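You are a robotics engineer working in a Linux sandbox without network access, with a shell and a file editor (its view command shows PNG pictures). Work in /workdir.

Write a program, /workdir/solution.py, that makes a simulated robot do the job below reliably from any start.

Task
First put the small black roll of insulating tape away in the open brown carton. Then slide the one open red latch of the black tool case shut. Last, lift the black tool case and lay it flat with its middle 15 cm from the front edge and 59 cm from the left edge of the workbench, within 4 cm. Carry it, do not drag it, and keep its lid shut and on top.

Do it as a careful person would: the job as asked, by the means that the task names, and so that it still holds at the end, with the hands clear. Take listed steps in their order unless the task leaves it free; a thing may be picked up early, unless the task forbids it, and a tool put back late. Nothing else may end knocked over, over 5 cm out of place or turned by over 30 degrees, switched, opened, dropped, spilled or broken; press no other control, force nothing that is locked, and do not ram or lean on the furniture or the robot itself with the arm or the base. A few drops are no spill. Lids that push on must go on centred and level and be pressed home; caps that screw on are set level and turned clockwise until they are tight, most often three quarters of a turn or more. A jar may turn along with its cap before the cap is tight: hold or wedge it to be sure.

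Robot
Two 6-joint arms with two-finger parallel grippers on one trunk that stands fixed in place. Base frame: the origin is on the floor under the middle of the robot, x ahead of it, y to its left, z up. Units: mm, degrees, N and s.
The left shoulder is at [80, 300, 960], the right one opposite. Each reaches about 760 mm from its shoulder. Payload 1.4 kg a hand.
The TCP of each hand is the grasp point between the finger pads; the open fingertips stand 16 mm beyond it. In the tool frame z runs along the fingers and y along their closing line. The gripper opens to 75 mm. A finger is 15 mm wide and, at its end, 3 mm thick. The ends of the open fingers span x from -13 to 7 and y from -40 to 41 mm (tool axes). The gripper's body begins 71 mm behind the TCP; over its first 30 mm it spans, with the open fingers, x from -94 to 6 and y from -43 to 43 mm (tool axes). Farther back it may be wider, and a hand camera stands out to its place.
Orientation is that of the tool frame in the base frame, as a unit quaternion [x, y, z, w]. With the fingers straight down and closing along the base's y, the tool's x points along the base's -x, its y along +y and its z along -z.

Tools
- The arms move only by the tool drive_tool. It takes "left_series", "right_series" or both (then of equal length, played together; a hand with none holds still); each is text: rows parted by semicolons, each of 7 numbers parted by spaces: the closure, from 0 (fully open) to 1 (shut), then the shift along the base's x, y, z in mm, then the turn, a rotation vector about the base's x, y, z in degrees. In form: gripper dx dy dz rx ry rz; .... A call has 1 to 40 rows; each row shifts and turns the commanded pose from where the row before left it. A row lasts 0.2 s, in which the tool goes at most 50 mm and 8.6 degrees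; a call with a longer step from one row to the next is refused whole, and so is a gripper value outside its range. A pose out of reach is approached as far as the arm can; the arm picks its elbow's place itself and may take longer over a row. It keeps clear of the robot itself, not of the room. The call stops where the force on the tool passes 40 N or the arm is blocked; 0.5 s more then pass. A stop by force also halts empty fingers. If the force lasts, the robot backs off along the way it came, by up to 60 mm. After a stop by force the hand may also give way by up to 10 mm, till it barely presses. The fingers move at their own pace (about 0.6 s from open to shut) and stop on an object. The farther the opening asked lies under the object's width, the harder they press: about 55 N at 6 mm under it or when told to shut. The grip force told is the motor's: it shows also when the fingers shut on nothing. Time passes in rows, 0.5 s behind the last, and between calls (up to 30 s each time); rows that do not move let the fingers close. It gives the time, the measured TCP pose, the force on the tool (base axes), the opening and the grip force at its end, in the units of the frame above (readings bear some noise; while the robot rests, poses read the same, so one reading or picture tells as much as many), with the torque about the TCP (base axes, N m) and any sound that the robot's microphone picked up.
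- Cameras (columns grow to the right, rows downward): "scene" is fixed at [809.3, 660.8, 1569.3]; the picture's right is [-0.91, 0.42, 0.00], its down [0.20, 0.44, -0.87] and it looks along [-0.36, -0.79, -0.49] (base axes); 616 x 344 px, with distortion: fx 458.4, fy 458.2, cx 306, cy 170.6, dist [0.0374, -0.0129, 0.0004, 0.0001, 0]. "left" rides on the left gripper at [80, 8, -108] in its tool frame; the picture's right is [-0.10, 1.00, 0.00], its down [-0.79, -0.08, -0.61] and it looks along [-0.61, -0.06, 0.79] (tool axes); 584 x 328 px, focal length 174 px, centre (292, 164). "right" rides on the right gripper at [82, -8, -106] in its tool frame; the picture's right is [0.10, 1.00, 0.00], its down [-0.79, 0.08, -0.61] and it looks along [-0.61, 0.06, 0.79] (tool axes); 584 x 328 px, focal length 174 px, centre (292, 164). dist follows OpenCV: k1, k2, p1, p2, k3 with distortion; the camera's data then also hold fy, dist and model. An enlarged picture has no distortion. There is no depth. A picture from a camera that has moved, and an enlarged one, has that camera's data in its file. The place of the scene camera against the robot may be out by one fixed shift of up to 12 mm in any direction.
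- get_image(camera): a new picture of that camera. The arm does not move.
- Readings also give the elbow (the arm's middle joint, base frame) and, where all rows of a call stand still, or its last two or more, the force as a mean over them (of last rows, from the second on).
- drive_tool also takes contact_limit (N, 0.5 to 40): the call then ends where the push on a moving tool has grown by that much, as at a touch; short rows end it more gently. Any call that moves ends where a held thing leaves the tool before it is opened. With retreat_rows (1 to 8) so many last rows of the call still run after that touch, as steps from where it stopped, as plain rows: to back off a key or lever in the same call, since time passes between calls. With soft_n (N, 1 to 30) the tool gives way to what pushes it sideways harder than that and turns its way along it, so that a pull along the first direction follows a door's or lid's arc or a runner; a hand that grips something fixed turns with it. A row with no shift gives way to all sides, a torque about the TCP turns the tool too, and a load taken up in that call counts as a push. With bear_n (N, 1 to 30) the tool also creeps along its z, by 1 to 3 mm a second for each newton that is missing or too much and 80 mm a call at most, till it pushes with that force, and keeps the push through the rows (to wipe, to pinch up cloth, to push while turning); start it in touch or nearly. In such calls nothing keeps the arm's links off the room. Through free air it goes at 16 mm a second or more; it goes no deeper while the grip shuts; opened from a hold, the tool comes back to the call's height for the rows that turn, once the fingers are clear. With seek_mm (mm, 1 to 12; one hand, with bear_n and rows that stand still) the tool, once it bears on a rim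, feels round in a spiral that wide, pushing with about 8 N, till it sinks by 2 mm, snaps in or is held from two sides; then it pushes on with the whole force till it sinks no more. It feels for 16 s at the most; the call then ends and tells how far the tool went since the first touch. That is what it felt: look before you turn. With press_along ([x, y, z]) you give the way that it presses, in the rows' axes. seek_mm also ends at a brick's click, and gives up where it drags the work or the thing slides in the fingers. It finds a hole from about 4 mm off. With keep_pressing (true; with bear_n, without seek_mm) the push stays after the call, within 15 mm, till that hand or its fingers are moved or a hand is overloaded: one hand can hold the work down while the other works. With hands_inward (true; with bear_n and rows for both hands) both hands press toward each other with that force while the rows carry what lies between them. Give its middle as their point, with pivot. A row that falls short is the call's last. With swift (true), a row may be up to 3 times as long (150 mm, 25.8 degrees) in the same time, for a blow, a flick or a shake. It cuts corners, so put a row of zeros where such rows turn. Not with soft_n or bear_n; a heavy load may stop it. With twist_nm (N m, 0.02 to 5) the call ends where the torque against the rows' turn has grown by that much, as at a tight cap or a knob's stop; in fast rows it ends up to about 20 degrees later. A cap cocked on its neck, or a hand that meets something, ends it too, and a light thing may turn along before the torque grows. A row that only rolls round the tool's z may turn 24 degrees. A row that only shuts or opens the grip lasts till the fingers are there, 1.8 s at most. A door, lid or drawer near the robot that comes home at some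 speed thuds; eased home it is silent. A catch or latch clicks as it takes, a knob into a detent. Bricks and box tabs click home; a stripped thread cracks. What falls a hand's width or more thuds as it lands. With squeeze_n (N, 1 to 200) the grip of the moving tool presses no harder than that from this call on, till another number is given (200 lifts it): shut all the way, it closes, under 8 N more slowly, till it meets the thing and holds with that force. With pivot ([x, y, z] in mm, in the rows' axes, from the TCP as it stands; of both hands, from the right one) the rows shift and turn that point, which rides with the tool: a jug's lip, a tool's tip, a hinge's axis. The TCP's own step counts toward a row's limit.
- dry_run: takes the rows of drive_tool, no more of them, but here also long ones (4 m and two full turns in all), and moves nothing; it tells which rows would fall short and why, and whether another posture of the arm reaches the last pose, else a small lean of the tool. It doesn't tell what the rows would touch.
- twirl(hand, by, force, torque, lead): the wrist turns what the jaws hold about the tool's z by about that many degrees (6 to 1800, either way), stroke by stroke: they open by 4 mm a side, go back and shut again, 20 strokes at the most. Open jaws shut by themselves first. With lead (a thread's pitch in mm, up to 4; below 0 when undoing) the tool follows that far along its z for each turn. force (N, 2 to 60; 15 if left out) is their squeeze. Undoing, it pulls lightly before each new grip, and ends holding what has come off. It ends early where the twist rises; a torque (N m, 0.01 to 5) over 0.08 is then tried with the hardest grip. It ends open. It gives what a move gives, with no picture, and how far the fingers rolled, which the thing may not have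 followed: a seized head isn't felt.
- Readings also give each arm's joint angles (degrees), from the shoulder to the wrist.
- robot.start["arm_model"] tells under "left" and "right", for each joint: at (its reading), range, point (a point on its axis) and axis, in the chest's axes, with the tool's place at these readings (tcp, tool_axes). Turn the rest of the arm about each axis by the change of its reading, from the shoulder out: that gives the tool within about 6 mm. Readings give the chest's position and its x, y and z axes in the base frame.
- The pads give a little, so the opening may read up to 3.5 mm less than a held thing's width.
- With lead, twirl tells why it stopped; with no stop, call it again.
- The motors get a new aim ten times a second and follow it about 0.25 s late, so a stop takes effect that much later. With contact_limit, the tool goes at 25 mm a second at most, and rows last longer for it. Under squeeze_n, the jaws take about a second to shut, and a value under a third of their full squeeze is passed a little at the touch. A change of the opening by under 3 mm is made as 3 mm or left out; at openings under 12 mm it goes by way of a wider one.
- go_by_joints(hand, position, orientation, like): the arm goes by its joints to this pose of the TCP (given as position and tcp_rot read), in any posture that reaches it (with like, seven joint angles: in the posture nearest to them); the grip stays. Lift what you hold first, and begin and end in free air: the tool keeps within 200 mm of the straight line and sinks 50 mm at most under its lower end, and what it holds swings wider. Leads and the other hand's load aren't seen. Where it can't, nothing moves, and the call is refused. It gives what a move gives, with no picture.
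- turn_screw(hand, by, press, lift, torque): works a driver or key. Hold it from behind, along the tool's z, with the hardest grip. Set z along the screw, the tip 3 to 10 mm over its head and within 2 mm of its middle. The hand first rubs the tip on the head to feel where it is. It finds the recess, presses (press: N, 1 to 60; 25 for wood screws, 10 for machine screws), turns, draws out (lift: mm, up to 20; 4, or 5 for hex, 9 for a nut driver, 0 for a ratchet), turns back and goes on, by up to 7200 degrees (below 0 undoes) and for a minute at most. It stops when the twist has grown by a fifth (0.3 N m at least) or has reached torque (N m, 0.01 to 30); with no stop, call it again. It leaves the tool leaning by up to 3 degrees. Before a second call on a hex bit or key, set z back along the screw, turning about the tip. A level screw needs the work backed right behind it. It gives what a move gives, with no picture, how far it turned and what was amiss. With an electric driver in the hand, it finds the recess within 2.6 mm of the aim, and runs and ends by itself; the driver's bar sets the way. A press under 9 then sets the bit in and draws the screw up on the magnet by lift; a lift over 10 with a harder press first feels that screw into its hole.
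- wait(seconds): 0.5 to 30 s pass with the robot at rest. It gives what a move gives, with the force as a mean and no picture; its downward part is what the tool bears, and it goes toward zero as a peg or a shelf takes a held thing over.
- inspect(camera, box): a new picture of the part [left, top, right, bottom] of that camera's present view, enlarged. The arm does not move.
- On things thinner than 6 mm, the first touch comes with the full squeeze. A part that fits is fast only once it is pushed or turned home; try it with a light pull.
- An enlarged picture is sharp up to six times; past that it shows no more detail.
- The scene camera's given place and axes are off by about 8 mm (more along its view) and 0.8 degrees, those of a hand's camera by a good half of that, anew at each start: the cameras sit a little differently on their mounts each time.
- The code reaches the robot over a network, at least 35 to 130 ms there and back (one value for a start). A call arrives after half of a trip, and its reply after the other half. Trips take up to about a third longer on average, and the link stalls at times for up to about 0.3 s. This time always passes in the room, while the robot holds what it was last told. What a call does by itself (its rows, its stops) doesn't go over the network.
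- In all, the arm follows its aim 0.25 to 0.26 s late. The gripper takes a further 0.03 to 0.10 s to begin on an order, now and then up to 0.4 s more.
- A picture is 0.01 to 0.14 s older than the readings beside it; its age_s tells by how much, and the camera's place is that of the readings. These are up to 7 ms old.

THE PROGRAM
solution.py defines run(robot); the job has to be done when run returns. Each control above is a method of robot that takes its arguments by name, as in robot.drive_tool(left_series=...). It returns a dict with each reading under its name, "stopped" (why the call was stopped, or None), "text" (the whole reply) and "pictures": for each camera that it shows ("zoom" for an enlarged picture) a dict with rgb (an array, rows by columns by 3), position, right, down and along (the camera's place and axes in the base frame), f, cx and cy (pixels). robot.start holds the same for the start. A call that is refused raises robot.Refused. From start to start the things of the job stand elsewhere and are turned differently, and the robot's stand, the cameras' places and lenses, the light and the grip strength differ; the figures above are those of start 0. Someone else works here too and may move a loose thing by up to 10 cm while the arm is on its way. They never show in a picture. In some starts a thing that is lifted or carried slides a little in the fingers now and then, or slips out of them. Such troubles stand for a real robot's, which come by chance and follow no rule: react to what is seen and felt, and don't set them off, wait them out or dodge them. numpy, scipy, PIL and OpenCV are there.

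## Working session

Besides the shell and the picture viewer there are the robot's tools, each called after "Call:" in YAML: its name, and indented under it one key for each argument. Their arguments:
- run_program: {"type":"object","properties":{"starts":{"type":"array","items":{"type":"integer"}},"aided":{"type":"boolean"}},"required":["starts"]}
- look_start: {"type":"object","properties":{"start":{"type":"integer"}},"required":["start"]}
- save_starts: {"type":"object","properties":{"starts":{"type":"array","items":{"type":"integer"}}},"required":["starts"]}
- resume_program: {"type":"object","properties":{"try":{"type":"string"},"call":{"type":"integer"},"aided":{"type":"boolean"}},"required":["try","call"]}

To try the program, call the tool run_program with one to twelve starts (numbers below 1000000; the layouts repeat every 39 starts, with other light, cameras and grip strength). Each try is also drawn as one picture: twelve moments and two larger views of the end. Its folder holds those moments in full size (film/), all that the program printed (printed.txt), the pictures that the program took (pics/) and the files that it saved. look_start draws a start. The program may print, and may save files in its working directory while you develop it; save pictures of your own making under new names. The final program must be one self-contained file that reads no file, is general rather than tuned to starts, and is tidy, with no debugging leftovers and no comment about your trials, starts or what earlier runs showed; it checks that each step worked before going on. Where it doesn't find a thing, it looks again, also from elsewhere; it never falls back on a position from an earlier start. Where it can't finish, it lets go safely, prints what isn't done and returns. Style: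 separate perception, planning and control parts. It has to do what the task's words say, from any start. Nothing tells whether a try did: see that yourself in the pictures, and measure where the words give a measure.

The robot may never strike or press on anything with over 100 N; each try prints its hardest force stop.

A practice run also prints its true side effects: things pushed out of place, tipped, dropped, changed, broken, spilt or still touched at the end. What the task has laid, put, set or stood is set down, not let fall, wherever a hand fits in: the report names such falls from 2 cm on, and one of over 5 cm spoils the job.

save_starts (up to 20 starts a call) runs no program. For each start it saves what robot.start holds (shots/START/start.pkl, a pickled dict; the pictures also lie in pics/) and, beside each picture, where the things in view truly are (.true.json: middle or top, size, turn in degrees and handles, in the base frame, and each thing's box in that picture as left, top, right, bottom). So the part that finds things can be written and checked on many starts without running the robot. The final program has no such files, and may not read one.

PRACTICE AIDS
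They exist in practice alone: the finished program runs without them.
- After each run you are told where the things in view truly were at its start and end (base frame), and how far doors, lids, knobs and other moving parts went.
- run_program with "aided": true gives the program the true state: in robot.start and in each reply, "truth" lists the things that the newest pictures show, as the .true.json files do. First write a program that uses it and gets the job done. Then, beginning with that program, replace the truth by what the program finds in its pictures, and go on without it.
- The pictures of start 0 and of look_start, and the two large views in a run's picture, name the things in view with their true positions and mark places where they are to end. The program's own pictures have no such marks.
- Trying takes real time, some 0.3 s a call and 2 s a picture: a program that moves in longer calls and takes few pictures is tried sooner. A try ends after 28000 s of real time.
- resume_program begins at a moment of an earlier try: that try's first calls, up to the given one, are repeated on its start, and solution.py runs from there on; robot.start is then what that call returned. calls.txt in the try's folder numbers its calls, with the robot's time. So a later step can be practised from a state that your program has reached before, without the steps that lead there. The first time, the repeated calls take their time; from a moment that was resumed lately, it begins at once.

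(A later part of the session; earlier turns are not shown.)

```bash
cd /workdir; cat src/b_engine.py
```

```text
# ======================================================================================================
# Perception: pictures, and fitting a known shape to them
# ======================================================================================================
SPOT, STEP, LINE = 0, 1, 2      # how often a cue's direction goes round when its mark is turned once


def blurred(image, sigma):
    return cv2.GaussianBlur(image, (0, 0), sigma)


def saturated(field, knee):
    return field / (np.linalg.norm(field, axis=-1, keepdims=True) + knee)


def gradient(image, sigma=0.8):
    smooth = blurred(image, sigma)
    return np.dstack([cv2.Sobel(smooth, -1, 1, 0, scale=1 / 8), cv2.Sobel(smooth, -1, 0, 1, scale=1 / 8)])


def as_spots(image):
    return np.dstack([image, np.zeros_like(image)])


class View:
    """A picture with its camera. Its cues are fields of 2-vectors that marks of a shape are matched to."""

    def __init__(self, picture, pivot=None):
        self.rgb = np.asarray(picture["rgb"], np.float32)
        self.camera = Pose(vec(*picture["position"]),
                           np.array([picture["right"], picture["down"], picture["along"]], float).T)
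        self.focal = vec(picture["f"], picture.get("fy") or picture["f"])
        self.centre = vec(picture["cx"], picture["cy"])
        self.radial = vec(*picture["dist"][:2]) if picture.get("dist") is not None else np.zeros(2)
        self.pivot = self.camera.p if pivot is None else pivot      # its errors of direction turn about this
        self.size = vec(*self.rgb.shape[1::-1])
        self.clear = np.ones(self.rgb.shape[:2], np.float32)
        self.light = np.log(self.rgb.mean(axis=2) + 12)
        self.fields = {}

    def project(self, points):
        local = self.camera.local(points)
        flat = local[..., :2] / np.maximum(local[..., 2:], 1)
        if self.radial.any():
            r2 = np.minimum((flat ** 2).sum(axis=-1, keepdims=True), 1)
            flat = flat * (1 + r2 * (self.radial[0] + r2 * self.radial[1]))
        return flat * self.focal + self.centre

    def on_level(self, pixel, height):
        ray = self.camera.R @ np.append((pixel - self.centre) / self.focal, 1)
        return self.camera.p + ray * (height - self.camera.p[2]) / ray[2]

    def placed(self, values):
        """Origins and axes at which things appear, for rows of a Sighting's values."""
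        lean = turn(values[:, 4:])
        origins = np.einsum("hij,hj->hi", lean, values[:, :3] - self.pivot) + self.pivot
        return origins, lean @ turn(values[:, 3:4] * Z)

    def seen_pose(self, values):
        (p,), (R,) = self.placed(values[None])
        return Pose(p, R)

    def pixels_per_mm(self, point):
        return self.focal[0] / max(self.camera.local(point)[2], 60)

    def hide(self, solids):
        """Leave out what lies behind these convex sets of points."""
        for points in solids:
            points = points[self.camera.local(points)[:, 2] > 5]
            if len(points) > 2:
                cv2.fillConvexPoly(self.clear, cv2.convexHull(self.project(points).astype(np.int32)), 0)
        self.clear = cv2.erode(self.clear, np.ones((7, 7)))
        self.fields.clear()

    def read(self, image, pixels):
        grid = pixels.reshape(-1, pixels.shape[-2], 2).astype(np.float32)
        return cv2.remap(image, grid, None, cv2.INTER_LINEAR).reshape(pixels.shape[:-1] + image.shape[2:])

    def field(self, cue, blur):
        key = cue, round(2 * np.log2(blur)) if blur > 0.7 else None
        if key not in self.fields:
            if key[1] is None:
                self.fields[key] = (cue.measure(self) * self.clear[..., None]).astype(np.float32)
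            else:
                sigma, sharp = 2 ** (key[1] / 2), self.field(cue, 0)
                band = blurred(sharp, sigma) - blurred(sharp, 3 * sigma + 2)
                self.fields[key] = band * float(np.hypot(1.2, sigma / 1.2))
        return self.fields[key]

    def redness(self):
        r, g, b = np.moveaxis(self.rgb, 2, 0)
        return np.clip(((r - np.maximum(g, b)) / (r + 30) - 0.22) / 0.2, 0, 1)

    def brownness(self):
        r, g, b = np.moveaxis(self.rgb, 2, 0)
        warm = np.clip(((r - b) / (r + 15) - 0.2) / 0.15, 0, 1)
        return warm * np.clip((g - b) / (np.abs(r - b) + 1) / 0.15 - 1.5, 0, 1)


@dataclass(frozen=True)
class Cue:
    order: int
    measure: callable


def dark_lines(view):
    total = 0
    for sigma in (0.9, 1.8):
        smooth = blurred(view.light, sigma) * sigma ** 2
        xx, yy, xy = (cv2.Sobel(smooth, -1, *order, scale=1 / 4) for order in ((2, 0), (0, 2), (1, 1)))
        total = total + np.dstack([xx - yy, 2 * xy]) * (xx + yy > 0)[..., None]
    return saturated(total, 0.01 + np.median(np.abs(total[total != 0])))


def any_edges(view):
    field = 0
    for channel in np.moveaxis(np.log(view.rgb + 20), 2, 0):
        gx, gy = np.moveaxis(gradient(channel), 2, 0)
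        field = field + np.dstack([gx * gx - gy * gy, 2 * gx * gy]) / 3
    return saturated(field, 0.03 ** 2)


def white_print(view):
    ground = cv2.medianBlur(view.rgb.mean(axis=2).astype(np.uint8), 21)
    return as_spots(np.clip((np.log((view.rgb.min(axis=2) + 12) / (ground + 12.0)) - 0.1) / 0.3, 0, 1))


DARK_LINE = Cue(LINE, dark_lines)
EDGE = Cue(LINE, any_edges)
WHITE = Cue(SPOT, white_print)
RED = Cue(SPOT, lambda view: as_spots(view.redness()))
TO_LIGHT = Cue(STEP, lambda view: saturated(gradient(view.light), 0.06))
TO_RED = Cue(STEP, lambda view: saturated(gradient(view.redness()), 0.1))
TO_BROWN = Cue(STEP, lambda view: saturated(gradient(view.brownness()), 0.1))


@dataclass(frozen=True)
class Marks:
    """Points of a shape, in its own frame, at which a cue is expected to run along the tangents."""
    cue: Cue
    points: np.ndarray
    tangents: np.ndarray
    weight: float = 1.0

    def where(self, keep):
        return replace(self, points=self.points[keep], tangents=self.tangents[keep])

    def rising_to(self, side, eye):
        """For a step cue: the same marks, with the cue's value higher on that side of them."""
        sense = np.sign((np.cross(side, self.tangents) * (eye - self.points)).sum(axis=1, keepdims=True))
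        return replace(self, tangents=self.tangents * sense)


def marks_along(cue, corners, spacing, weight=1.0):
    corners = np.array(corners, float)
    run = np.append(0, np.cumsum(np.linalg.norm(np.diff(corners, axis=0), axis=1)))
    count = max(1, round(run[-1] / spacing))
    at = (np.arange(count) + 0.5) * run[-1] / count
    points = np.stack([np.interp(at, run, column) for column in corners.T], axis=1)
    return Marks(cue, points, unit(np.diff(corners, axis=0))[np.searchsorted(run, at) - 1], weight)


def joined(marks):
    """One set of marks for each cue and weight."""
    groups = {}
    for m in marks:
        if len(m.points):
            groups.setdefault((m.cue, m.weight), []).append(m)
    return [Marks(cue, np.vstack([m.points for m in ms]), np.vstack([m.tangents for m in ms]), weight)
            for (cue, weight), ms in groups.items()]


@dataclass(frozen=True)
class Sighting:
    """A level thing as a camera finds it: x, y, z, yaw, and the rotation vector of the camera's error."""
    values: np.ndarray
    match: float = 0.0

    @property
    def p(self):
        return self.values[:3]

    @property
    def yaw(self):
        return self.values[3]

    @property
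    def lean(self):
        return self.values[4:]

    @property
    def pose(self):
        return Pose(self.p, turn(Z * self.yaw))

    def as_read(self, pose):
        """What the hand that saw this has to read in order to truly stand at the pose."""
        return Pose(pose.p, turn(self.lean) @ pose.R)


def sighting(p, yaw=0.0, lean=(0, 0, 0)):
    return Sighting(vec(*p, yaw, *lean))


class Fit:
    """Fits a shape to one view. A shape is a function from the eye's place in its frame to its marks."""

    def __init__(self, view, shape, guess, spread):
        self.view, self.shape = view, shape
        self.mean, self.spread = guess.values, np.maximum(spread, 1e-3)
        self.scale = view.pixels_per_mm(guess.p) * max(0.4, unit(view.camera.p - guess.p)[2])
        self.marks = self.marks_at(self.mean)

    def marks_at(self, values):
        """The marks as seen with these values; those that come out short in the picture count less."""
        pose = self.view.seen_pose(values)
        marks = joined(self.shape(pose.local(self.view.camera.p)))
        lengths = [np.linalg.norm(self.view.project(pose.apply(m.points + m.tangents))
                                  - self.view.project(pose.apply(m.points)), axis=1) for m in marks]
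        usual = np.percentile(np.concatenate(lengths), 75) + 1e-9
        return [replace(m, weight=m.weight * np.clip(length / usual, 0.05, 1)) for m, length in zip(marks, lengths)]

    def seen(self, marks, placed):
        """Pixels and unit normals (as complex numbers) of the marks, for many placings at once."""
        shift, R = placed
        ends = np.vstack([marks.points, marks.points + marks.tangents]) @ R.transpose(0, 2, 1) + shift[:, None]
        pixels, ahead = np.split(self.view.project(ends), 2, axis=1)
        tangent = (ahead - pixels) @ np.array([1, 1j])
        return pixels, 1j * tangent / (np.abs(tangent) + 1e-9)

    def response(self, cue, pixels, normals, blur):
        field = self.view.read(self.view.field(cue, blur), pixels)
        wanted = normals ** cue.order
        return np.minimum(field[..., 0] * wanted.real + field[..., 1] * wanted.imag, 1)

    def scores(self, values, blur):
        placed = self.view.placed(values)
        total = sum(self.response(m.cue, *self.seen(m, placed), blur) @ m.weight for m in self.marks)
        doubt = (((values - self.mean) / self.spread) ** 2).sum(axis=1)
        return total / sum(m.weight.sum() for m in self.marks) - 0.002 * doubt

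    def search(self, rng, tries, blur_mm, last_blur_mm, seeds=12):
        """The best of many random placings, each improved by ever smaller random steps."""
        values = self.mean + self.spread * rng.standard_normal((tries, 7))
        values[0] = self.mean
        values = values[np.argsort(-self.scores(values, blur_mm * self.scale))[:seeds]]
        extent = max(np.linalg.norm(m.points, axis=1).max() for m in self.marks)
        lever = np.linalg.norm(self.mean[:3] - self.view.pivot) + extent
        for blur in np.geomspace(blur_mm, last_blur_mm, 8):
            step = np.minimum(self.spread / 2, blur * vec(0.7, 0.7, 0.5, 60 / extent, *[35 / lever] * 3))
            trials = values[:, None] + step * rng.standard_normal((len(values), 16, 7))
            trials[:, 0] = values
            scores = self.scores(trials.reshape(-1, 7), blur * self.scale).reshape(len(values), -1)
            values = trials[np.arange(len(values)), scores.argmax(axis=1)]
        order = np.argsort(-scores.max(axis=1))
        return list(zip(scores.max(axis=1)[order], values[order]))

    def refine(self, values, reaches=(7, 5, 4, 3, 2, 2)):
        """Least squares on the distances from the marks to their cues across them, within so many pixels."""
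        self.marks = self.marks_at(values)
        for reach in reaches:
            offsets = np.linspace(-reach, reach, 4 * reach + 1)
            placed = self.view.placed(np.vstack([values, values + 0.01 * np.eye(7)]))
            matrix, right = np.diag(self.spread ** -2), (self.mean - values) / self.spread ** 2
            for m in (m for m in self.marks if m.cue.order != SPOT):
                pixels, normals = self.seen(m, placed)
                across = np.stack([normals[0].real, normals[0].imag], axis=1)
                profile = self.response(m.cue, pixels[0] + offsets[:, None, None] * across, normals[0], 0)
                pull = np.maximum(profile, 0) ** 4 * np.exp(-(offsets[:, None] / reach) ** 2)
                miss = offsets @ pull / (pull.sum(axis=0) + 1e-9)
                trust = m.weight * np.maximum(profile.max(axis=0), 0) ** 2 / (1 + (2 * miss / reach) ** 2) / 2
                slopes = ((pixels[1:] - pixels[0]) * across).sum(axis=2) / 0.01
                matrix, right = matrix + (slopes * trust) @ slopes.T, right + slopes @ (trust * miss)
            values = values + np.linalg.solve(matrix, right)
        return Sighting(values, self.match(values))

    def match(self, values):
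        """The mean response of the marks that are in sight; less where over half of them are not."""
        placed = self.view.placed(values[None])
        total = shown = whole = 0
        for m in self.marks:
            pixels, normals = self.seen(m, placed)
            total += self.response(m.cue, pixels, normals, 0.8)[0] @ m.weight
            shown += self.view.read(self.view.clear, pixels)[0] @ m.weight
            whole += m.weight.sum()
        return float(total / max(shown, whole / 2) - 0.001 * (((values - self.mean) / self.spread) ** 2).sum())


def best_fits(view, shape, guesses, spread, tries=1500, blur_mm=10.0, keep=4):
    """Sightings of the shape near the guesses, the best first."""
    rng = np.random.default_rng(0)
    found = []
    for guess in guesses:
        fit = Fit(view, shape, guess, vec(*spread))
        for count, blur in ((tries, blur_mm), (2 * tries, blur_mm / 2)):
            found += [(score, values, fit) for score, values in fit.search(rng, count, blur, blur_mm / 5)]
    distinct = []
    for _, values, fit in sorted(found, key=lambda item: -item[0]):
        if all(np.abs(values - other)[:4].max() > 1.5 * blur_mm for other, _ in distinct) and len(distinct) < keep:
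            distinct.append((values, fit))
    return sorted((fit.refine(values) for values, fit in distinct), key=lambda s: -s.match)
```

```bash
cd /workdir; cat src/c_shapes.py src/d_cameras.py; cat dev/lib.py; ls dev runs
```

```text
# ======================================================================================================
# Perception: the shapes of the things
# ======================================================================================================
# The tool case: origin at its middle, x from the handle to the hinge.
CASE_HALF = vec(140, 150, 38)
RIB_SPANS = ((-64, -30), (-15, 19), (34, 68), (83, 113))
RIB_HALF_LENGTH, RIB_CORNER, RIB_LINE_Z = 119.5, 9, 36.5
LATCH_TRAVEL, LATCH_HALF_LENGTH, LATCH_HALF_HEIGHT, LATCH_PROUD = 26, 15, 17, 3


def latch_track(side):
    """Middle of the shut latch's face, the way it opens and the face's normal; side is 1 (left) or -1."""
    return vec(-118, 106 * side, 0), vec(0.5, 0.866 * side, 0), vec(-0.866, 0.5 * side, 0)


def rounded_rectangle(x_span, half_y, radius, z):
    centres = ((x_span[1] - radius, half_y - radius), (x_span[0] + radius, half_y - radius),
               (x_span[0] + radius, radius - half_y), (x_span[1] - radius, radius - half_y))
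    corners = [vec(*centre, z) + radius * heading(90 * quarter + angle)
               for quarter, centre in enumerate(centres) for angle in (0, 30, 60, 90)]
    return corners + corners[:1]


def case_shape(eye):
    marks = [marks_along(WHITE, [(-45.5, -30, 38), (-45.5, 30, 38)], 6, 3.0)]
    for span in RIB_SPANS:
        outline = rounded_rectangle(span, RIB_HALF_LENGTH, RIB_CORNER, RIB_LINE_Z)
        long_sides, ends = marks_along(DARK_LINE, outline, 16), marks_along(DARK_LINE, outline, 5)
        marks += [long_sides.where(np.abs(long_sides.points[:, 1]) < 108), ends.where(np.abs(ends.points[:, 1]) > 110)]
    for side in (1, -1):
        middle, way, normal = latch_track(side)
        if unit(eye - middle) @ normal > 0.1:
            track = np.array([middle - 10 * way, middle + (LATCH_TRAVEL + 10) * way])
            marks.append(marks_along(RED, track, 6, 2.0))
    return marks


def latch_shape(side):
    """The outline of a latch: origin at the middle of its face, axes as the case's."""
    def shape(eye):
        _, way, normal = latch_track(side)
        halves, marks = (LATCH_HALF_LENGTH * way, LATCH_HALF_HEIGHT * Z), []
        for (out, along), sign in product((halves, halves[::-1]), (1, -1)):
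            flank_seen = (eye - sign * out) @ (sign * out) > 0
            middle = sign * out - LATCH_PROUD * flank_seen * normal
            marks.append(marks_along(TO_RED, [middle - along, middle + along], 2.5).rising_to(-sign * out, eye))
        return marks
    return shape


# The gripper, in the tool frame. A finger is a wedge with a straight edge on the camera's side.
FULL_OPENING = 75.0


def finger_corners(side, opening):
    """The straight face's outer and inner edge and the slanted edge, each from the tip back."""
    edges = ([(6.2, 40.2, 16), (6.2, 45.2, -13), (6.2, 62.1, -51), (6.2, 62.1, -61.5)],
             [(6.2, 37.4, 16), (6.2, 43.1, -61.5)],
             [(6, 37.4, 15.5), (-5.5, 37.4, 15.5), (-49.4, 40.6, -30.3), (-80, 43, -61.5)])
    return [(np.array(edge) - Y * (FULL_OPENING - opening) / 2) * vec(1, side, 1) for edge in edges]


def fingers_shape(opening):
    def shape(_eye):
        lines = []
        for side, heel in ((1, -61.5), (-1, -68.2)):
            outer, inner, slanted = finger_corners(side, opening)
            lines += [outer, inner, slanted[:3], [(6.2, edge[-1, 1], heel) for edge in (outer, inner)]]
        return [marks_along(EDGE, line, 3) for line in lines]
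    return shape


def box_corners(low, high):
    return np.array(list(product(*zip(low, high))), float)


def gripper_solids(opening):
    """Convex parts of the gripper that hide things from its camera."""
    width = 25 + opening / 2
    fingers = [np.vstack(finger_corners(side, opening)) for side in (1, -1)]
    return fingers + [box_corners((-80, -width, -69), (6, -width + 60, -62)),
                      box_corners((-80, -45, -130), (0, 45, -72))]


# The carton: origin at the middle of its foot. Each panel is a corner and the two edges from it.
CARTON_HALF, CARTON_HEIGHT = vec(50, 55), 68


def carton_panels():
    (x, y), z = CARTON_HALF, CARTON_HEIGHT
    walls = [((-x, side * y, 0), (2 * x, 0, 0), (0, 0, z)) for side in (1, -1)]
    walls += [((side * x, -y, 0), (0, 2 * y, 0), (0, 0, z)) for side in (1, -1)]
    flaps = [((-x, y - 1, z), (2 * x, 0, 0), (0, 21, 66)), ((x - 1, -46, z), (0, 92, 0), (-4, 0, 37))]
    return np.array(walls + flaps + [((-x, -y, 0), (2 * x, 0, 0), (0, 2 * y, 0))], float)


def first_hit(panels, eye, points):
    """How far each ray from the eye goes until it meets a panel, as a share of the way to its point."""
    rays = points - eye
    share = np.full(len(points), np.inf)
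    for corner, a, b in panels:
        normal = np.cross(a, b)
        t = (corner - eye) @ normal / (rays @ normal + 1e-9)
        at = eye + t[:, None] * rays - corner
        inside = (np.abs(at @ a / (a @ a) - 0.5) < 0.5) & (np.abs(at @ b / (b @ b) - 0.5) < 0.5) & (t > 0)
        share = np.where(inside, np.minimum(share, t), share)
    return share


def carton_shape(eye):
    panels = carton_panels()
    lines = {}
    for corner, a, b in panels[:-1]:
        ring = [corner, corner + a, corner + a + b, corner + b, corner]
        lines.update({tuple(np.round((p + q) / 8)): (p, q) for p, q in zip(ring, ring[1:])})
    (edges,) = joined([marks_along(EDGE, line, 8) for line in lines.values()])
    edges = edges.where((1 - first_hit(panels, eye, edges.points)) * np.linalg.norm(eye) < 5)
    aside = unit(np.cross(edges.tangents, eye - edges.points))
    ahead, behind = (np.isfinite(first_hit(panels, eye, edges.points + 3 * sign * aside)) for sign in (1, -1))
    outline = replace(edges, cue=TO_BROWN).rising_to(aside * np.where(ahead, 1, -1)[:, None], eye)
    return [outline.where(ahead != behind), replace(edges, weight=0.6).where(ahead & behind)]


def brown_patches(view, height):
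    """Places of the carton-sized brown patches, taken at that height; the largest first."""
    mask = cv2.morphologyEx(((view.brownness() > 0.5) & (view.clear > 0)).astype(np.uint8), cv2.MORPH_OPEN, np.ones((3, 3)))
    _, _, stats, centres = cv2.connectedComponentsWithStats(mask)
    patches = []
    for area, centre in zip(stats[1:, cv2.CC_STAT_AREA], centres[1:]):
        place = view.on_level(centre, height)
        size = np.sqrt(area) / view.pixels_per_mm(place)
        if view.camera.local(place)[2] > 0 and 45 < size < 260:
            patches.append((size, place))
    return [place for _, place in sorted(patches, key=lambda patch: -patch[0])]


# The tape: origin at its middle.
TAPE_RADIUS, HOLE_RADIUS, TAPE_HALF_HEIGHT = 24, 14.5, 8


def tape_shape(eye):
    near = bearing(eye)
    wide = np.degrees(np.arccos(TAPE_RADIUS / max(np.hypot(*eye[:2]), TAPE_RADIUS + 5)))

    def arc(radius, z, low, high, sense):
        corners = [radius * heading(near + angle) + z * Z for angle in np.linspace(low, high, 25)]
        marks = marks_along(TO_LIGHT, corners, 4)
        return marks.rising_to(sense * marks.points * vec(1, 1, 0), eye)

    marks = [arc(TAPE_RADIUS, -TAPE_HALF_HEIGHT, -wide, wide, 1), arc(TAPE_RADIUS, TAPE_HALF_HEIGHT, -wide, wide, -1),
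             arc(HOLE_RADIUS, TAPE_HALF_HEIGHT, 60, 300, 1),
             replace(arc(TAPE_RADIUS, TAPE_HALF_HEIGHT, wide, 360 - wide, 1), cue=EDGE, weight=0.3)]
    for angle in (near - wide, near + wide):
        side = TAPE_RADIUS * heading(angle)
        upright = marks_along(TO_LIGHT, [side - TAPE_HALF_HEIGHT * Z, side + TAPE_HALF_HEIGHT * Z], 3)
        marks.append(upright.rising_to(side, eye))
    return marks


# The workbench: origin at the front left corner of its top. A light band runs round its dark mat.
BAND_WIDTH, BAND_HEIGHT = 4, 31


def bench_corner_shape(eye):
    marks = []
    for outward, run, spacing in ((-X, -330 * Y, 6), (Y, 250 * X, 4)):
        inner, outer = -BAND_WIDTH * outward, -BAND_HEIGHT * (eye @ outward > 0) * Z
        for edge, to_band in ((inner, outer - inner), (outer, inner - outer)):
            marks.append(marks_along(TO_LIGHT, [edge + 0.03 * run, edge + run], spacing).rising_to(to_band, eye))
        marks.append(marks_along(WHITE, [(inner + outer) / 2, (inner + outer) / 2 + run], spacing))
    return marks


# ======================================================================================================
# Perception: the cameras
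# ======================================================================================================
@dataclass(frozen=True)
class Kind:
    name: str
    shape: callable
    half: tuple             # of a box round it
    least_match: float
    blur: float


CASE = Kind("tool case", case_shape, (140, 150, 38), 0.17, 10)
CARTON = Kind("carton", carton_shape, (80, 80, 110), 0.17, 8)
TAPE = Kind("tape", tape_shape, (45, 45, 25), 0.3, 5)
LATCHES = {side: Kind("latch", latch_shape(side), (25, 25, 25), 0.25, 5) for side in (1, -1)}
BENCH_CORNER = Kind("workbench's corner", bench_corner_shape, (250, 330, 30), 0.3, 12)


class Camera:
    """A camera that stands still."""

    def __init__(self, robot, name):
        self.robot, self.name = robot, name
        self.lens = View(robot.start["pictures"][name])

    def picture(self, points=None):
        """A new picture, enlarged round the points where they fill only a part of it."""
        if points is not None:
            pixels = np.clip(self.lens.project(points), 0, self.lens.size)
            share = max((np.ptp(pixels, axis=0) / self.lens.size).max(), 1 / 6)
            if share < 0.85:
                size = share * self.lens.size
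                low = np.clip((pixels.min(axis=0) + pixels.max(axis=0) - size) / 2, 0, self.lens.size - size)
                box = [int(edge) for edge in (*low, *(low + size))]
                return self.robot.inspect(camera=self.name, box=box)["pictures"]["zoom"]
        return self.robot.get_image(camera=self.name)["pictures"][self.name]

    def view(self, points=None):
        return View(self.picture(points))

    def view_of(self, kind, place, doubt):
        reach = vec(*kind.half) + 1.5 * doubt * vec(1, 1, 0.3)
        return self.view(place + box_corners(-reach, reach))


class HandCamera(Camera):
    """A camera on a hand. Its true place on the hand is found from where it sees the fingers."""

    def __init__(self, robot, hand):
        super().__init__(robot, hand.side)
        self.hand = hand
        self.given_mount = self.mount = hand.pose.inverse() @ self.lens.camera
        self.mount_match = 0.0
        self.calibrate(robot.start["pictures"][self.name])

    def calibrate(self, picture=None):
        view, shape = View(picture or self.picture()), fingers_shape(self.hand.opening)
        view.camera, view.pivot = self.given_mount, self.given_mount.p
        best = best_fits(view, shape, [sighting((0, 0, 0))], (4, 4, 4, 0, 0.3, 0.3, 0.3), blur_mm=3)[0]
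        if best.match > self.mount_match:
            self.mount, self.mount_match = view.seen_pose(best.values).inverse() @ self.given_mount, best.match

    def view(self, points=None):
        self.lens.camera = self.hand.pose @ self.mount
        view = View(self.picture(points))
        tool = view.camera @ self.given_mount.inverse()
        view.camera, view.pivot = tool @ self.mount, tool.p
        view.hide([tool.apply(solid) for solid in gripper_solids(self.hand.opening)])
        return view


def find(view, kind, guesses, spread, tries=3000):
    """The best sighting near the guesses, or None. Spread: across, in height, in yaw and in lean."""
    across, height, yaw, lean = spread
    best = best_fits(view, kind.shape, guesses, (across, across, height, yaw, lean, lean, lean), tries, kind.blur)[0]
    return best if best.match >= kind.least_match else None


def tape_guesses(around, case, lean=(0, 0, 0)):
    """The tape near that place, on the case's lid or on the bench."""
    return [sighting((*around[:2], case.p[2] + level + TAPE_HALF_HEIGHT), 0, lean)
            for level in (CASE_HALF[2], -CASE_HALF[2])]


def tape_lies_in(view, carton):
    """Whether a tape's worth of something that is not brown shows through the carton's opening."""
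    pose = view.seen_pose(carton.values)
    points = np.array(list(product(range(-40, 41, 2), range(-44, 45, 2), [35.0])))
    points = points[first_hit(carton_panels(), pose.local(view.camera.p), points) > 1]
    if not len(points):
        return False
    dark = ((view.brownness() < 0.2) * view.clear).astype(np.float32)
    dark = cv2.erode(dark, np.ones((3, 3)))
    return 4 * view.read(dark, view.project(pose.apply(points))).sum() > 400


def latch_slide(eye, case, side):
    """How far the latch stands open, and its sighting; None where it is not seen."""
    middle, way, _ = latch_track(side)
    guesses = [sighting(case.pose.apply(middle + slide * way), case.yaw, case.lean) for slide in (0, 13, 26)]
    latch = find(eye.view_of(LATCHES[side], guesses[1].p, 12), LATCHES[side], guesses, (4, 2, 0, 0.2), 500)
    return latch and ((case.pose.local(latch.p) - middle) @ way, latch)


import glob,json,pickle,time,sys
for f in sorted(glob.glob('/workdir/src/[a-z]_*.py')): exec(compile(open(f).read(),f,'exec'))
np.set_printoptions(suppress=True,precision=1,linewidth=200)
def load(f):
    c=json.load(open(f[:-4]+'.json')); c['rgb']=cv2.imread(f)[...,::-1].copy(); return c
def truth(s):
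    T={}
    for c in ('left','right','scene'):
        T.update({t['name']:t for t in json.load(open(f'/workdir/shots/{s%39}/pics/000_{c}.true.json'))['things']})
    return T
def start(s): return pickle.load(open(f'/workdir/shots/{s}/start.pkl','rb'))
def draw(view,shape,s,k=2,im=None,gain=1.3,txt=''):
    if im is None: im=cv2.resize(np.clip(view.rgb[...,::-1]*gain,0,255).astype(np.uint8),None,fx=k,fy=k,interpolation=cv2.INTER_CUBIC)
    f=Fit(view,shape,s,np.ones(7)); pl=view.placed(s.values[None])
    for m in f.marks:
        px,n=f.seen(m,pl)
        for (u,v),nn in zip(px[0],n[0]):
            if abs(u)>3000 or abs(v)>3000: continue
            c=(int(round((u+.5)*k-.5)),int(round((v+.5)*k-.5)))
            cv2.circle(im,c,1,[(255,0,255),(0,255,255),(0,255,0)][m.cue.order],-1)
            if m.cue.order==1: cv2.line(im,c,(int(c[0]+4*nn.real),int(c[1]+4*nn.imag)),(0,200,255),1)
    cv2.putText(im,txt,(5,18),0,0.55,(0,255,255),1)
    return im
def sheet(ims,cols,out='/workdir/pics/a.png'):
    h=max(i.shape[0] for i in ims); w=max(i.shape[1] for i in ims)
    ims=[cv2.copyMakeBorder(i,0,h-i.shape[0],0,w-i.shape[1],0) for i in ims]
    while len(ims)%cols: ims.append(ims[0]*0)
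    cv2.imwrite(out,np.vstack([np.hstack(ims[i:i+cols]) for i in range(0,len(ims),cols)]))
def tool(r,h='right'): return Pose(np.array(r[h+'_position'],float),Rotation.from_quat(r[h+'_tcp_rot']).as_matrix())
def calib(pic,T,w):
    v=View(pic); v.camera=T.inverse()@v.camera; v.pivot=v.camera.p; sh=fingers_shape(w)
    f=best_fits(v,sh,[sighting((0,0,0))],(4,4,4,0,.3,.3,.3),tries=1500,blur_mm=3,keep=3)[0]
    (p,),(Rm,)=v.placed(f.values[None]); return Pose(p,Rm).inverse(),f
def hview(pic,T,w,fix):
    v=View(pic,T.p); v.camera=T@fix@T.inverse()@v.camera; v.hide([T.apply(s) for s in gripper_solids(w)]); return v
def handpics(d,h='right'):
    L=pickle.load(open(d+'/log.pkl','rb')); out=[]; r=None
    for i,x in enumerate(L):
        if h+'_position' in x: r=x
        for k,p in x.get('pictures',{}).items():
            if np.linalg.norm(np.array(p['position'])-r[h+'_position'])<150: out.append((i,k,p,tool(r,h),r[h+'_gripper_width']))
    return out
def lastrun(s): return sorted(glob.glob(f'/workdir/runs/*_start{s}'))[-1]
def fits(d):
    out=[]
    for e in pickle.load(open(d+'/log.pkl','rb')):
        if e[0]!='fit': continue
        _,call,name,v,g,spread,val,m,t=e
        V=View(dict(rgb=v['rgb'],position=v['camera'][0],right=v['camera'][1][:,0],down=v['camera'][1][:,1],along=v['camera'][1][:,2],f=v['focal'][0],fy=v['focal'][1],cx=v['centre'][0],cy=v['centre'][1],dist=v['radial']),v['pivot'])
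        V.clear=v['clear'].astype(np.float32)
        kind=[k for k in [*globals().values(),LATCHES[1]] if isinstance(k,Kind) and k.name==name][0]
        out.append(dict(call=call,kind=kind,view=V,guesses=[Sighting(x) for x in g],spread=spread,found=Sighting(val,m),truth=t))
    return out
def calls(d): return {e[1]:dict(e[4],_n=e[2],_k=e[3]) for e in pickle.load(open(d+'/log.pkl','rb')) if e[0]=='call'}
dev:
base.py
fing.txt
hook.py
kin.py
last.sh
lib.py
mk.sh
mo.py
sf.py
t1.py
t10.py
t11.py
t12.py
t13.py
t14.py
t15.py
t16.py
t17.py
t18.py
t19.py
t2.py
t20.py
t21.py
t22.py
t23.py
t24.py
t25.py
t3.py
t4.py
t5.py
t6.py
t7.py
t8.py
t9.py
util.py
x1.py

runs:
002_start1
004_start23
005_start36
006_start33
006_start39
007_start39
008_start39
009_start39
010_start39
011_start39
012_start36
013_start39
014_start39
015_start41
015_start44
015_start59
015_start60
015_start69
016_start39
017_start39
018_start39
019_start39
019_start40
019_start42
020_start39
020_start45
```

```bash
cd /workdir; ls runs/014_start39 runs/020_start39; cat runs/014_start39/printed.txt | tail -40; echo; tail -30 runs/020_start39/printed.txt; echo; tail -22 runs/020_start39/calls.txt | cut -c1-200
```

```text
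runs/014_start39:
calls.txt
film
film.png
log.pkl
pics
printed.txt
solution.py

runs/020_start39:
calls.txt
film
film.png
log.pkl
pics
printed.txt
solution.py
lift n7 lag104 [535.0, -326.0, 970.0] t25 F [0.0, 1.0, -14.0] T [0.5, 0.9, 0.3] w 24.7  
     case [649.0, -383.0, 935.0] h [521.0, -369.0, 955.0] yaw -97.0 tilt 7 hinge z 952.0
carry n5 lag87 [459.0, -328.0, 978.0] t26 F [9.0, -1.0, -6.0] T [0.5, 1.0, 0.2] w 24.2  
     case [573.0, -386.0, 940.0] h [445.0, -371.0, 962.0] yaw -98.0 tilt 9 hinge z 955.0
carry n5 lag78 [379.0, -328.0, 979.0] t26 F [8.0, -1.0, -6.0] T [0.4, 0.9, 0.1] w 24.5  
     case [492.0, -388.0, 940.0] h [365.0, -372.0, 963.0] yaw -99.0 tilt 9 hinge z 955.0
wait [379.0, -328.0, 979.0] t26 F [5.0, -1.0, -6.0] T [0.4, 1.0, 0.1] w 24.5  
     case [492.0, -388.0, 940.0] h [364.0, -372.0, 963.0] yaw -98.0 tilt 9 hinge z 955.0
lower n2 lag70 [382.0, -328.0, 959.0] t28 F [4.0, 0.0, -1.0] T [0.1, 0.8, -0.0] w 24.0  
     case [496.0, -389.0, 927.0] h [368.0, -371.0, 946.0] yaw -98.0 tilt 4 hinge z 946.0
lower n1 lag63 [384.0, -326.0, 947.0] t29 F [-1.0, 2.0, 0.0] T [0.1, 0.6, 0.0] w 23.8  
     case [498.0, -389.0, 919.0] h [370.0, -369.0, 938.0] yaw -99.0 tilt 0 hinge z 938.0
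unwind n4 lag13 [383.0, -327.0, 944.0] t29 F [-6.0, 4.0, 7.0] T [-0.3, 0.2, 0.1] w 23.8  
     case [498.0, -389.0, 919.0] h [370.0, -369.0, 938.0] yaw -99.0 tilt 0 hinge z 938.0
open [378.0, -330.0, 930.0] t26 F [-1.0, 1.0, 2.0] T [-0.0, 0.1, 0.1] w 48.7  
     case [498.0, -389.0, 919.0] h [371.0, -369.0, 938.0] yaw -99.0 tilt 0 hinge z 938.0
out [344.0, -332.0, 984.0] t24 F [-0.0, 1.0, -3.0] T [-0.0, -0.1, -0.1] w 48.7  
     case [497.0, -389.0, 919.0] h [369.0, -370.0, 938.0] yaw -99.0 tilt 0 hinge z 938.0

 #28 heard click
 #32 tool c m0.31 [9, -3, -9] y-1 [2.2, 1.4, -0.1]
 #33 latch m0.57 [5, 4, -10] y-1 [2.1, 1.3, -0.1]
 #34 latch m0.39 [3, -215, -9] y-1 [2.1, 1.4, -0.1]
{1: np.float64(1.2), -1: np.float64(2.6)}
shut_latch done
 #36 tool c m0.40 [11, -3, -10] y-1 [1.8, 0.9, -0.0]
miss [182.9  18.6 -10.5] -0.8989683417567439
 #40 tool c m0.33 [9, -2, -8] y-1 [1.4, 1.3, -0.4]
 #44 tool c m0.26 [8, -3, -7] y-2 [1.0, 1.4, -1.0]
 #47 in [13, 54, -14] w53.0 [663, -385, 919] y0 t0 LRBF [0 0 0 0] seen m0.46 [-1, 1, 0]
 #49 shut [16, 45, -9] w28.3 [657, -378, 926] y-5 t7 LRBF [-7  0 24 -8] seen m0.45 [-2, -6, -5]
 #50 stopped in row 7 (right hand): the arm was blocked; the commanded pose [4.9, -0.1, -2.3]
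 #51 up [15, 44, -2] w22.3 [616, -370, 924] y-5 t3 LRBF [ 5  0 10  1] seen m0.46 [0, -1, -5]
 #52 stopped in row 13 (right hand): the arm was blocked; the commanded pos [-0.3, -1.9, -8.0]
 #53 on [20, 43, 0] w22.1 [546, -388, 933] y-9 t6 LRBF [13  0 25  4] seen m0.45 [3, -5, -9]
 #55 on [19, 44, 3] w22.1 [526, -412, 1055] y-6 t28 LRBF [ 85   0 198  73] seen m0.07 [-2, 5, 6]
 #57 down [18, 45, 1] w22.1 [496, -400, 958] y-5 t20 LRBF [ 2  0 84 -7] seen m0.51 [0, -20, -5]
 #62 tool c m0.45 [12, 5, -5] y-5 [1.8, 1.7, -2.1]
miss [30.8 11.4 -5.9] -4.653384962741939
 #66 tool c m0.37 [11, 4, -6] y-5 [1.8, 1.6, -2.4]
 #68 tool c m0.32 [10, 3, -6] y-5 [1.7, 1.7, -2.6]
 #73 in [23, 51, -5] w54.0 [514, -400, 919] y-7 t0 LRBF [0 0 0 0] seen m0.48 [-1, 1, -7]
 #75 shut [21, 39, 1] w24.2 [514, -397, 925] y-17 t5 LRBF [-4  0 18 -6] seen m0.45 [-2, -4, -17]
 #76 stopped in row 13 (right hand): the arm was blocked; the commanded pos [-0.4, 0.3, -4.1]
 #77 up [19, 44, 13] w23.8 [534, -396, 930] y-14 t5 LRBF [21  0  9 13] seen m0.38 [6, 0, -13]
 #79 on [12, 44, 15] w25.4 [550, -398, 966] y-13 t19 LRBF [92 72  4 86] seen m0.15 [5, 7, 7]
 #81 on [10, 45, 15] w25.2 [543, -401, 972] y-12 t21 LRBF [103  78   6  95] seen m0.13 [-3, 15, 4]
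 #82 stopped in row 11 (right hand): the held thing left the tool; the comm [0.3, 1.0, -0.4]
 #83 down [4, 42, 24] w0.0 [539, -398, 925] y-11 t3 LRBF [13 13 -1 14] seen m0.47 [-1, 4, -11]

64 131.1 s drive_tool
65 131.8 s drive_tool
66 131.9 s inspect
67 133.7 s drive_tool
68 133.7 s inspect
69 136.5 s drive_tool
70 137.5 s drive_tool
71 138.4 s drive_tool
72 139.4 s drive_tool
73 139.4 s inspect
74 143.0 s drive_tool
75 143.1 s inspect
76 149.0 s drive_tool
77 149.0 s inspect
78 153.7 s drive_tool
79 153.8 s inspect
80 156.8 s drive_tool
81 156.9 s inspect
82 161.6 s drive_tool
83 161.6 s inspect
84 165.4 s drive_tool
85 166.8 s drive_tool
```

```bash
cd /workdir; cat dev/base.py | head -120; cat dev/kin.py | head -60; ls pics; ls *.py
```

```text
import pickle, cv2, time
def project(cam,P):
    P=np.atleast_2d(np.asarray(P,float))-cam['position']
    x,y,z=P@cam['right'],P@cam['down'],P@cam['along']
    x,y=x/z,y/z
    if 'dist' in cam:
        k1,k2,p1,p2,k3=cam['dist']; r2=x*x+y*y; g=1+k1*r2+k2*r2**2+k3*r2**3
        x,y=x*g+2*p1*x*y+p2*(r2+2*x*x),y*g+p1*(r2+2*y*y)+2*p2*x*y
    return np.c_[cam['cx']+cam['f']*x,cam['cy']+cam.get('fy',cam['f'])*y]
class Dev:
    def __init__(s,robot,hand='right'):
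        s.robot=robot; s.hand=hand; s.r=robot.start; s.g=0.; s.log=[]
        s.scene=robot.start['pictures'].get('scene')
        s.truth={}
        s.upd(robot.start)
    def upd(s,r):
        for t in r.get('truth',[]): s.truth[t['name']]=t
        if s.hand+'_position' in r: s.r=r
        s.log.append(r)
        return r
    @property
    def p(s): return np.array(s.r[s.hand+'_position'],float)
    @property
    def R(s): return R.from_quat(s.r[s.hand+'_tcp_rot']).as_matrix()
    def show(s,tag=''):
        r=s.r;h=s.hand; z=s.R[:,2]
        print(len(s.log)-1,tag,'p',s.p,'tilt %.1f az %.1f'%(np.degrees(np.arccos(-z[2])),np.degrees(np.arctan2(z[1],z[0]))),'F',r[h+'_ft_force'],'T',r[h+'_wrist_torque'],'w',r[h+'_gripper_width'],r[h+'_grasp_force'],r['stopped'] or '',[ (k,v) for k,v in r.items() if 'reach' in k or 'sound' in k or 'hear' in k])
    def step(s,d=(0,0,0),rv=(0,0,0),n=None,g=None,tag='',speed=35,**kw):
        d=np.array(d,float); rv=np.array(rv,float)
        if g is not None: s.g=g
        n=n or int(max(1,np.ceil(np.linalg.norm(d)/speed),np.ceil(np.linalg.norm(rv)/8)))
        row=' '.join('%.3f'%v for v in [s.g,*(d/n),*(rv/n)])
        s.upd(s.robot.drive_tool(**{s.hand+'_series':';'.join([row]*n)},**kw)); s.show(tag)
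    def to(s,p,Rm=None,fix=0,**kw):
        for i in range(fix+1):
            rv=np.zeros(3) if Rm is None else np.degrees(R.from_matrix(Rm@s.R.T).as_rotvec())
            s.step(np.array(p)-s.p,rv,**kw)
    def pic(s,c=None): return s.upd(s.robot.get_image(camera=c or s.hand))['pictures'][c or s.hand]
    def zoom(s,c,box): return s.upd(s.robot.inspect(camera=c,box=[int(b) for b in box]))['pictures']['zoom']
    def szoom(s,P,half=150):
        if s.scene is None: s.scene=s.pic('scene')
        u,v=project(s.scene,P)[0]; h=half*s.scene['f']/((np.array(P)-s.scene['position'])@s.scene['along'])
        return s.zoom('scene',[max(0,u-h*1.79),max(0,v-h),min(616,u+h*1.79),min(344,v+h)])
    def save(s): pickle.dump(s.log,open('log.pkl','wb'))
def pt(d,*names):
    for n in names:
        t=d.truth.get(n,{}); print('   ',n,t.get('centre'),t.get('yaw',''),t.get('tilt',''),t.get('now',''),t.get('foot_top_z',''))
def dry(d,p,Rm):
    rv=np.degrees(R.from_matrix(Rm@d.R.T).as_rotvec())
    return d.robot.dry_run(**{d.hand+'_series':' '.join('%.2f'%v for v in [d.g,*(np.array(p)-d.p),*rv])})['text']
def defl(d,K,pc,Rc):
    r=d.r;q=np.array(r['right_joint angles'])[K.idx]; qc,_=K.ik(pc,Rc,q)
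    tt,M,P,X=K.fk(q,True); J=np.vstack([np.cross(X,tt-P).T/1000,X.T])
    np.set_printoptions(suppress=True,precision=2,linewidth=200)
    print('    dq',q-qc,'tau',J.T@np.r_[r['right_ft_force'],r['right_wrist_torque']])
ST0={'arm_model': {'left': {'at': [0.05, 26.5, 0.0, 92.86, 61.26, 90.39, -0.3], 'range': [[-148.0, 173.0], [-88.0, 118.0], [0.0, 0.0], [2.0, 175.0], [-88.0, 88.0], [2.0, 178.0], [-118.0, 118.0]], 'point': [[60.0, 300.0, -40.9], [80.0, 300.0, 0.0], [80.0, 300.0, 0.0], [197.8, 299.9, 236.3], [440.7, 299.7, 168.4], [479.4, 299.7, 94.0], [439.5, 299.9, 59.1]], 'axis': [[0.0, 0.0, -1.0], [0.0008, 1.0, 0.0], [0.0, 0.0, 0.0], [0.0008, 1.0, 0.0], [0.0008, 1.0, 0.0], [0.9999, -0.0008, -0.011], [0.011, -0.0067, 0.9999]], 'slides': [False, False, False, False, False, False, False], 'tcp': [394.1, 301.1, -71.4], 'tool_axes': [[-0.9999, 0.0061, 0.011], [0.0062, 1.0, 0.0067], [-0.011, 0.0067, -0.9999]]}, 'right': {'at': [0.26, 7.95, 0.0, 118.43, 53.65, 89.81, -0.27], 'range': [[-148.0, 173.0], [-88.0, 118.0], [0.0, 0.0], [2.0, 175.0], [-88.0, 88.0], [2.0, 178.0], [-118.0, 118.0]], 'point': [[60.0, -300.0, -40.9], [80.0, -299.9, 0.0], [80.0, -299.9, 0.0], [116.5, -299.7, 261.5], [349.4, -298.7, 164.5], [388.8, -298.5, 90.4], [349.3, -298.6, 55.2]], 'axis': [[0.0, 0.0, 1.0], [-0.0046, 1.0, 0.0], [0.0, 0.0, 0.0], [-0.0046, 1.0, 0.0], [-0.0046, 1.0, 0.0], [-1.0, -0.0046, 0.0005], [-0.0005, 0.0033, -1.0]], 'slides': [False, False, False, False, False, False, False], 'tcp': [305.2, -298.5, -75.8], 'tool_axes': [[-1.0, -0.0092, 0.0005], [-0.0092, 1.0, 0.0033], [-0.0005, 0.0033, -1.0]]}}, 'chest axes': [[1.0, 0.0, 0.0], [0.0, 1.0, 0.0], [0.0, 0.0, 1.0]], 'chest position': [0.1, 0.0, 960.1]}
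def rel(d):
    t=d.truth['tool case']; return 'case %s tilt %s z %s'%(t['centre'],t['tilt'],t['foot_top_z'])
KP=np.array([80,80,80,12,12,12.])
def ff(K,p,Rm,q0,F,at):
    """command that holds pose (p,Rm) under force F acting at point `at`"""
    q,e=K.ik(np.array(p,float),Rm,q0)
    t,M,P,X=K.fk(q,True)
    tau=np.cross(X,np.array(at)-P)@np.array(F,float)/1000
    return K.fk(q-np.degrees(tau/KP))
class D2(Dev):
    def __init__(s,robot):
        super().__init__(robot); s.K=Kin(ST0,'right'); s.pc,s.Rc=s.p,s.R; s.quiet=False
    @property
    def q(s): return np.array(s.r['right_joint angles'])[s.K.idx]
    def show(s,tag=''):
        if s.quiet and not s.r['stopped']: return
        r=s.r;h=s.hand; z=s.R[:,2]
        print(tag,s.p.round().tolist(),'t%.0f'%np.degrees(np.arccos(-z[2])),'F',np.round(r[h+'_ft_force']).tolist(),'T',np.round(r[h+'_wrist_torque'],1).tolist(),'w',r[h+'_gripper_width'],(r['stopped'] or '')[14:60],[v[:50] for k,v in r.items() if 'reach' in k or 'sound' in k or 'hear' in k] or '')
    def cmd(s,p,Rm=None,**kw):
        Rm=s.Rc if Rm is None else Rm
        s.step(np.array(p)-s.pc,np.degrees(R.from_matrix(Rm@s.Rc.T).as_rotvec()),**kw)
        s.pc,s.Rc=np.array(p,float),Rm
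        if s.r['stopped']: s.pc,s.Rc=s.p,s.R
    def case(s):
        t=s.truth['tool case']; M=rot([0,0,1],t['yaw']+90)
        return np.array(t['centre'])+[0,0,19],M
    def lift(s,com,W=9.3,up=25,view=True):
        p0,R0=s.p,s.R; q=s.q
        for f,dz in [(.5,0),(1,up),(1.15,up)]:
            s.cmd(*ff(s.K,p0+[0,0,dz],R0,q,[0,0,-W*f],com),speed=10,tag='lift')
            if view: s.szoom(com+[-30,0,20],120)
            print('    ',rel(s))
        s.upd(s.robot.wait(seconds=5)); s.szoom(com+[-30,0,20],120); s.show('wait'); print('    ',rel(s))
        return p0,R0
def rows(d,poses,speed=25,turn=5,**kw):
    out=[]
    for p,Rm in poses:
        dp=np.array(p)-d.pc; rv=np.degrees(R.from_matrix(Rm@d.Rc.T).as_rotvec())
        n=int(max(1,np.ceil(np.linalg.norm(dp)/speed),np.ceil(np.linalg.norm(rv)/turn)))
        out+=[' '.join('%.3f'%v for v in [d.g,*(dp/n),*(rv/n)])]*n
        d.pc,d.Rc=np.array(p,float),Rm
    tag=kw.pop('tag','')
    d.upd(d.robot.drive_tool(right_series=';'.join(out),**kw)); d.show(tag+' n%d lag%.0f'%(len(out),np.linalg.norm(d.pc-d.p)))
    if d.r['stopped']: d.pc,d.Rc=d.p,d.R
def rel(d):
    t=d.truth['tool case']; return 'case %s h %s yaw %s tilt %s hinge z %s'%(t['centre'],t['handles'][0],t['yaw'],t['tilt'],d.truth['tool case lid']['pivot'][2])
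import numpy as np
from scipy.spatial.transform import Rotation as R
def rot(axis, deg):
    a=np.asarray(axis,float); a=a/np.linalg.norm(a); t=np.radians(deg)
    K=np.array([[0,-a[2],a[1]],[a[2],0,-a[0]],[-a[1],a[0],0]])
    return np.eye(3)+np.sin(t)*K+(1-np.cos(t))*K@K
class Kin:
    def __init__(s,start,hand):
        m=start['arm_model'][hand]; A=np.array(start['chest axes']).T; c=np.array(start['chest position'])
        s.idx=[i for i,a in enumerate(m['axis']) if np.linalg.norm(a)>0.5]
        s.at=np.array(m['at'])[s.idx]; s.range=np.array(m['range'])[s.idx]
        s.pt=np.array(m['point'])[s.idx]@A.T+c; s.ax=np.array(m['axis'])[s.idx]@A.T
        s.tcp=A@np.array(m['tcp'])+c; s.R=R.from_matrix(A@np.array(m['tool_axes']).T).as_matrix()
    def fk(s,q,full=False):
        M=np.eye(3); t=np.zeros(3); P=[];X=[]
        for p,a,d in zip(s.pt,s.ax,q-s.at):
            P.append(M@p+t); X.append(M@a)
            r=rot(a,d); t=M@(p-r@p)+t; M=M@r
        if full: return M@s.tcp+t,M@s.R,np.array(P),np.array(X)
        return M@s.tcp+t,M@s.R
    def ik(s,p,Rm,q0=None,margin=0):
        q=np.array([0,40,80,30,90,0.]) if q0 is None else np.array(q0,float)
        for i in range(60):
            t,M,P,X=s.fk(q,True)
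            e=np.r_[p-t,200*R.from_matrix(Rm@M.T).as_rotvec()]
            if np.linalg.norm(e)<0.05: break
            J=np.vstack([np.cross(X,t-P).T,200*X.T])
            dq=np.degrees(np.linalg.solve(J.T@J+25*np.eye(6),J.T@e))
            dq*=min(1,20/np.abs(dq).max())
            q=np.clip(q+dq,s.range[:,0]+margin,s.range[:,1]-margin)
        return q,np.linalg.norm(e)
DOWN=np.diag([-1.,1,-1])
def ori(az,tilt,roll=0):
    return rot([0,0,1],az)@rot([0,1,0],-tilt)@DOWN@rot([0,0,1],roll)
a.png
b.png
m0.png
m1.png
m2.png
m3.png
mont.py
solution.py
tab.py
```

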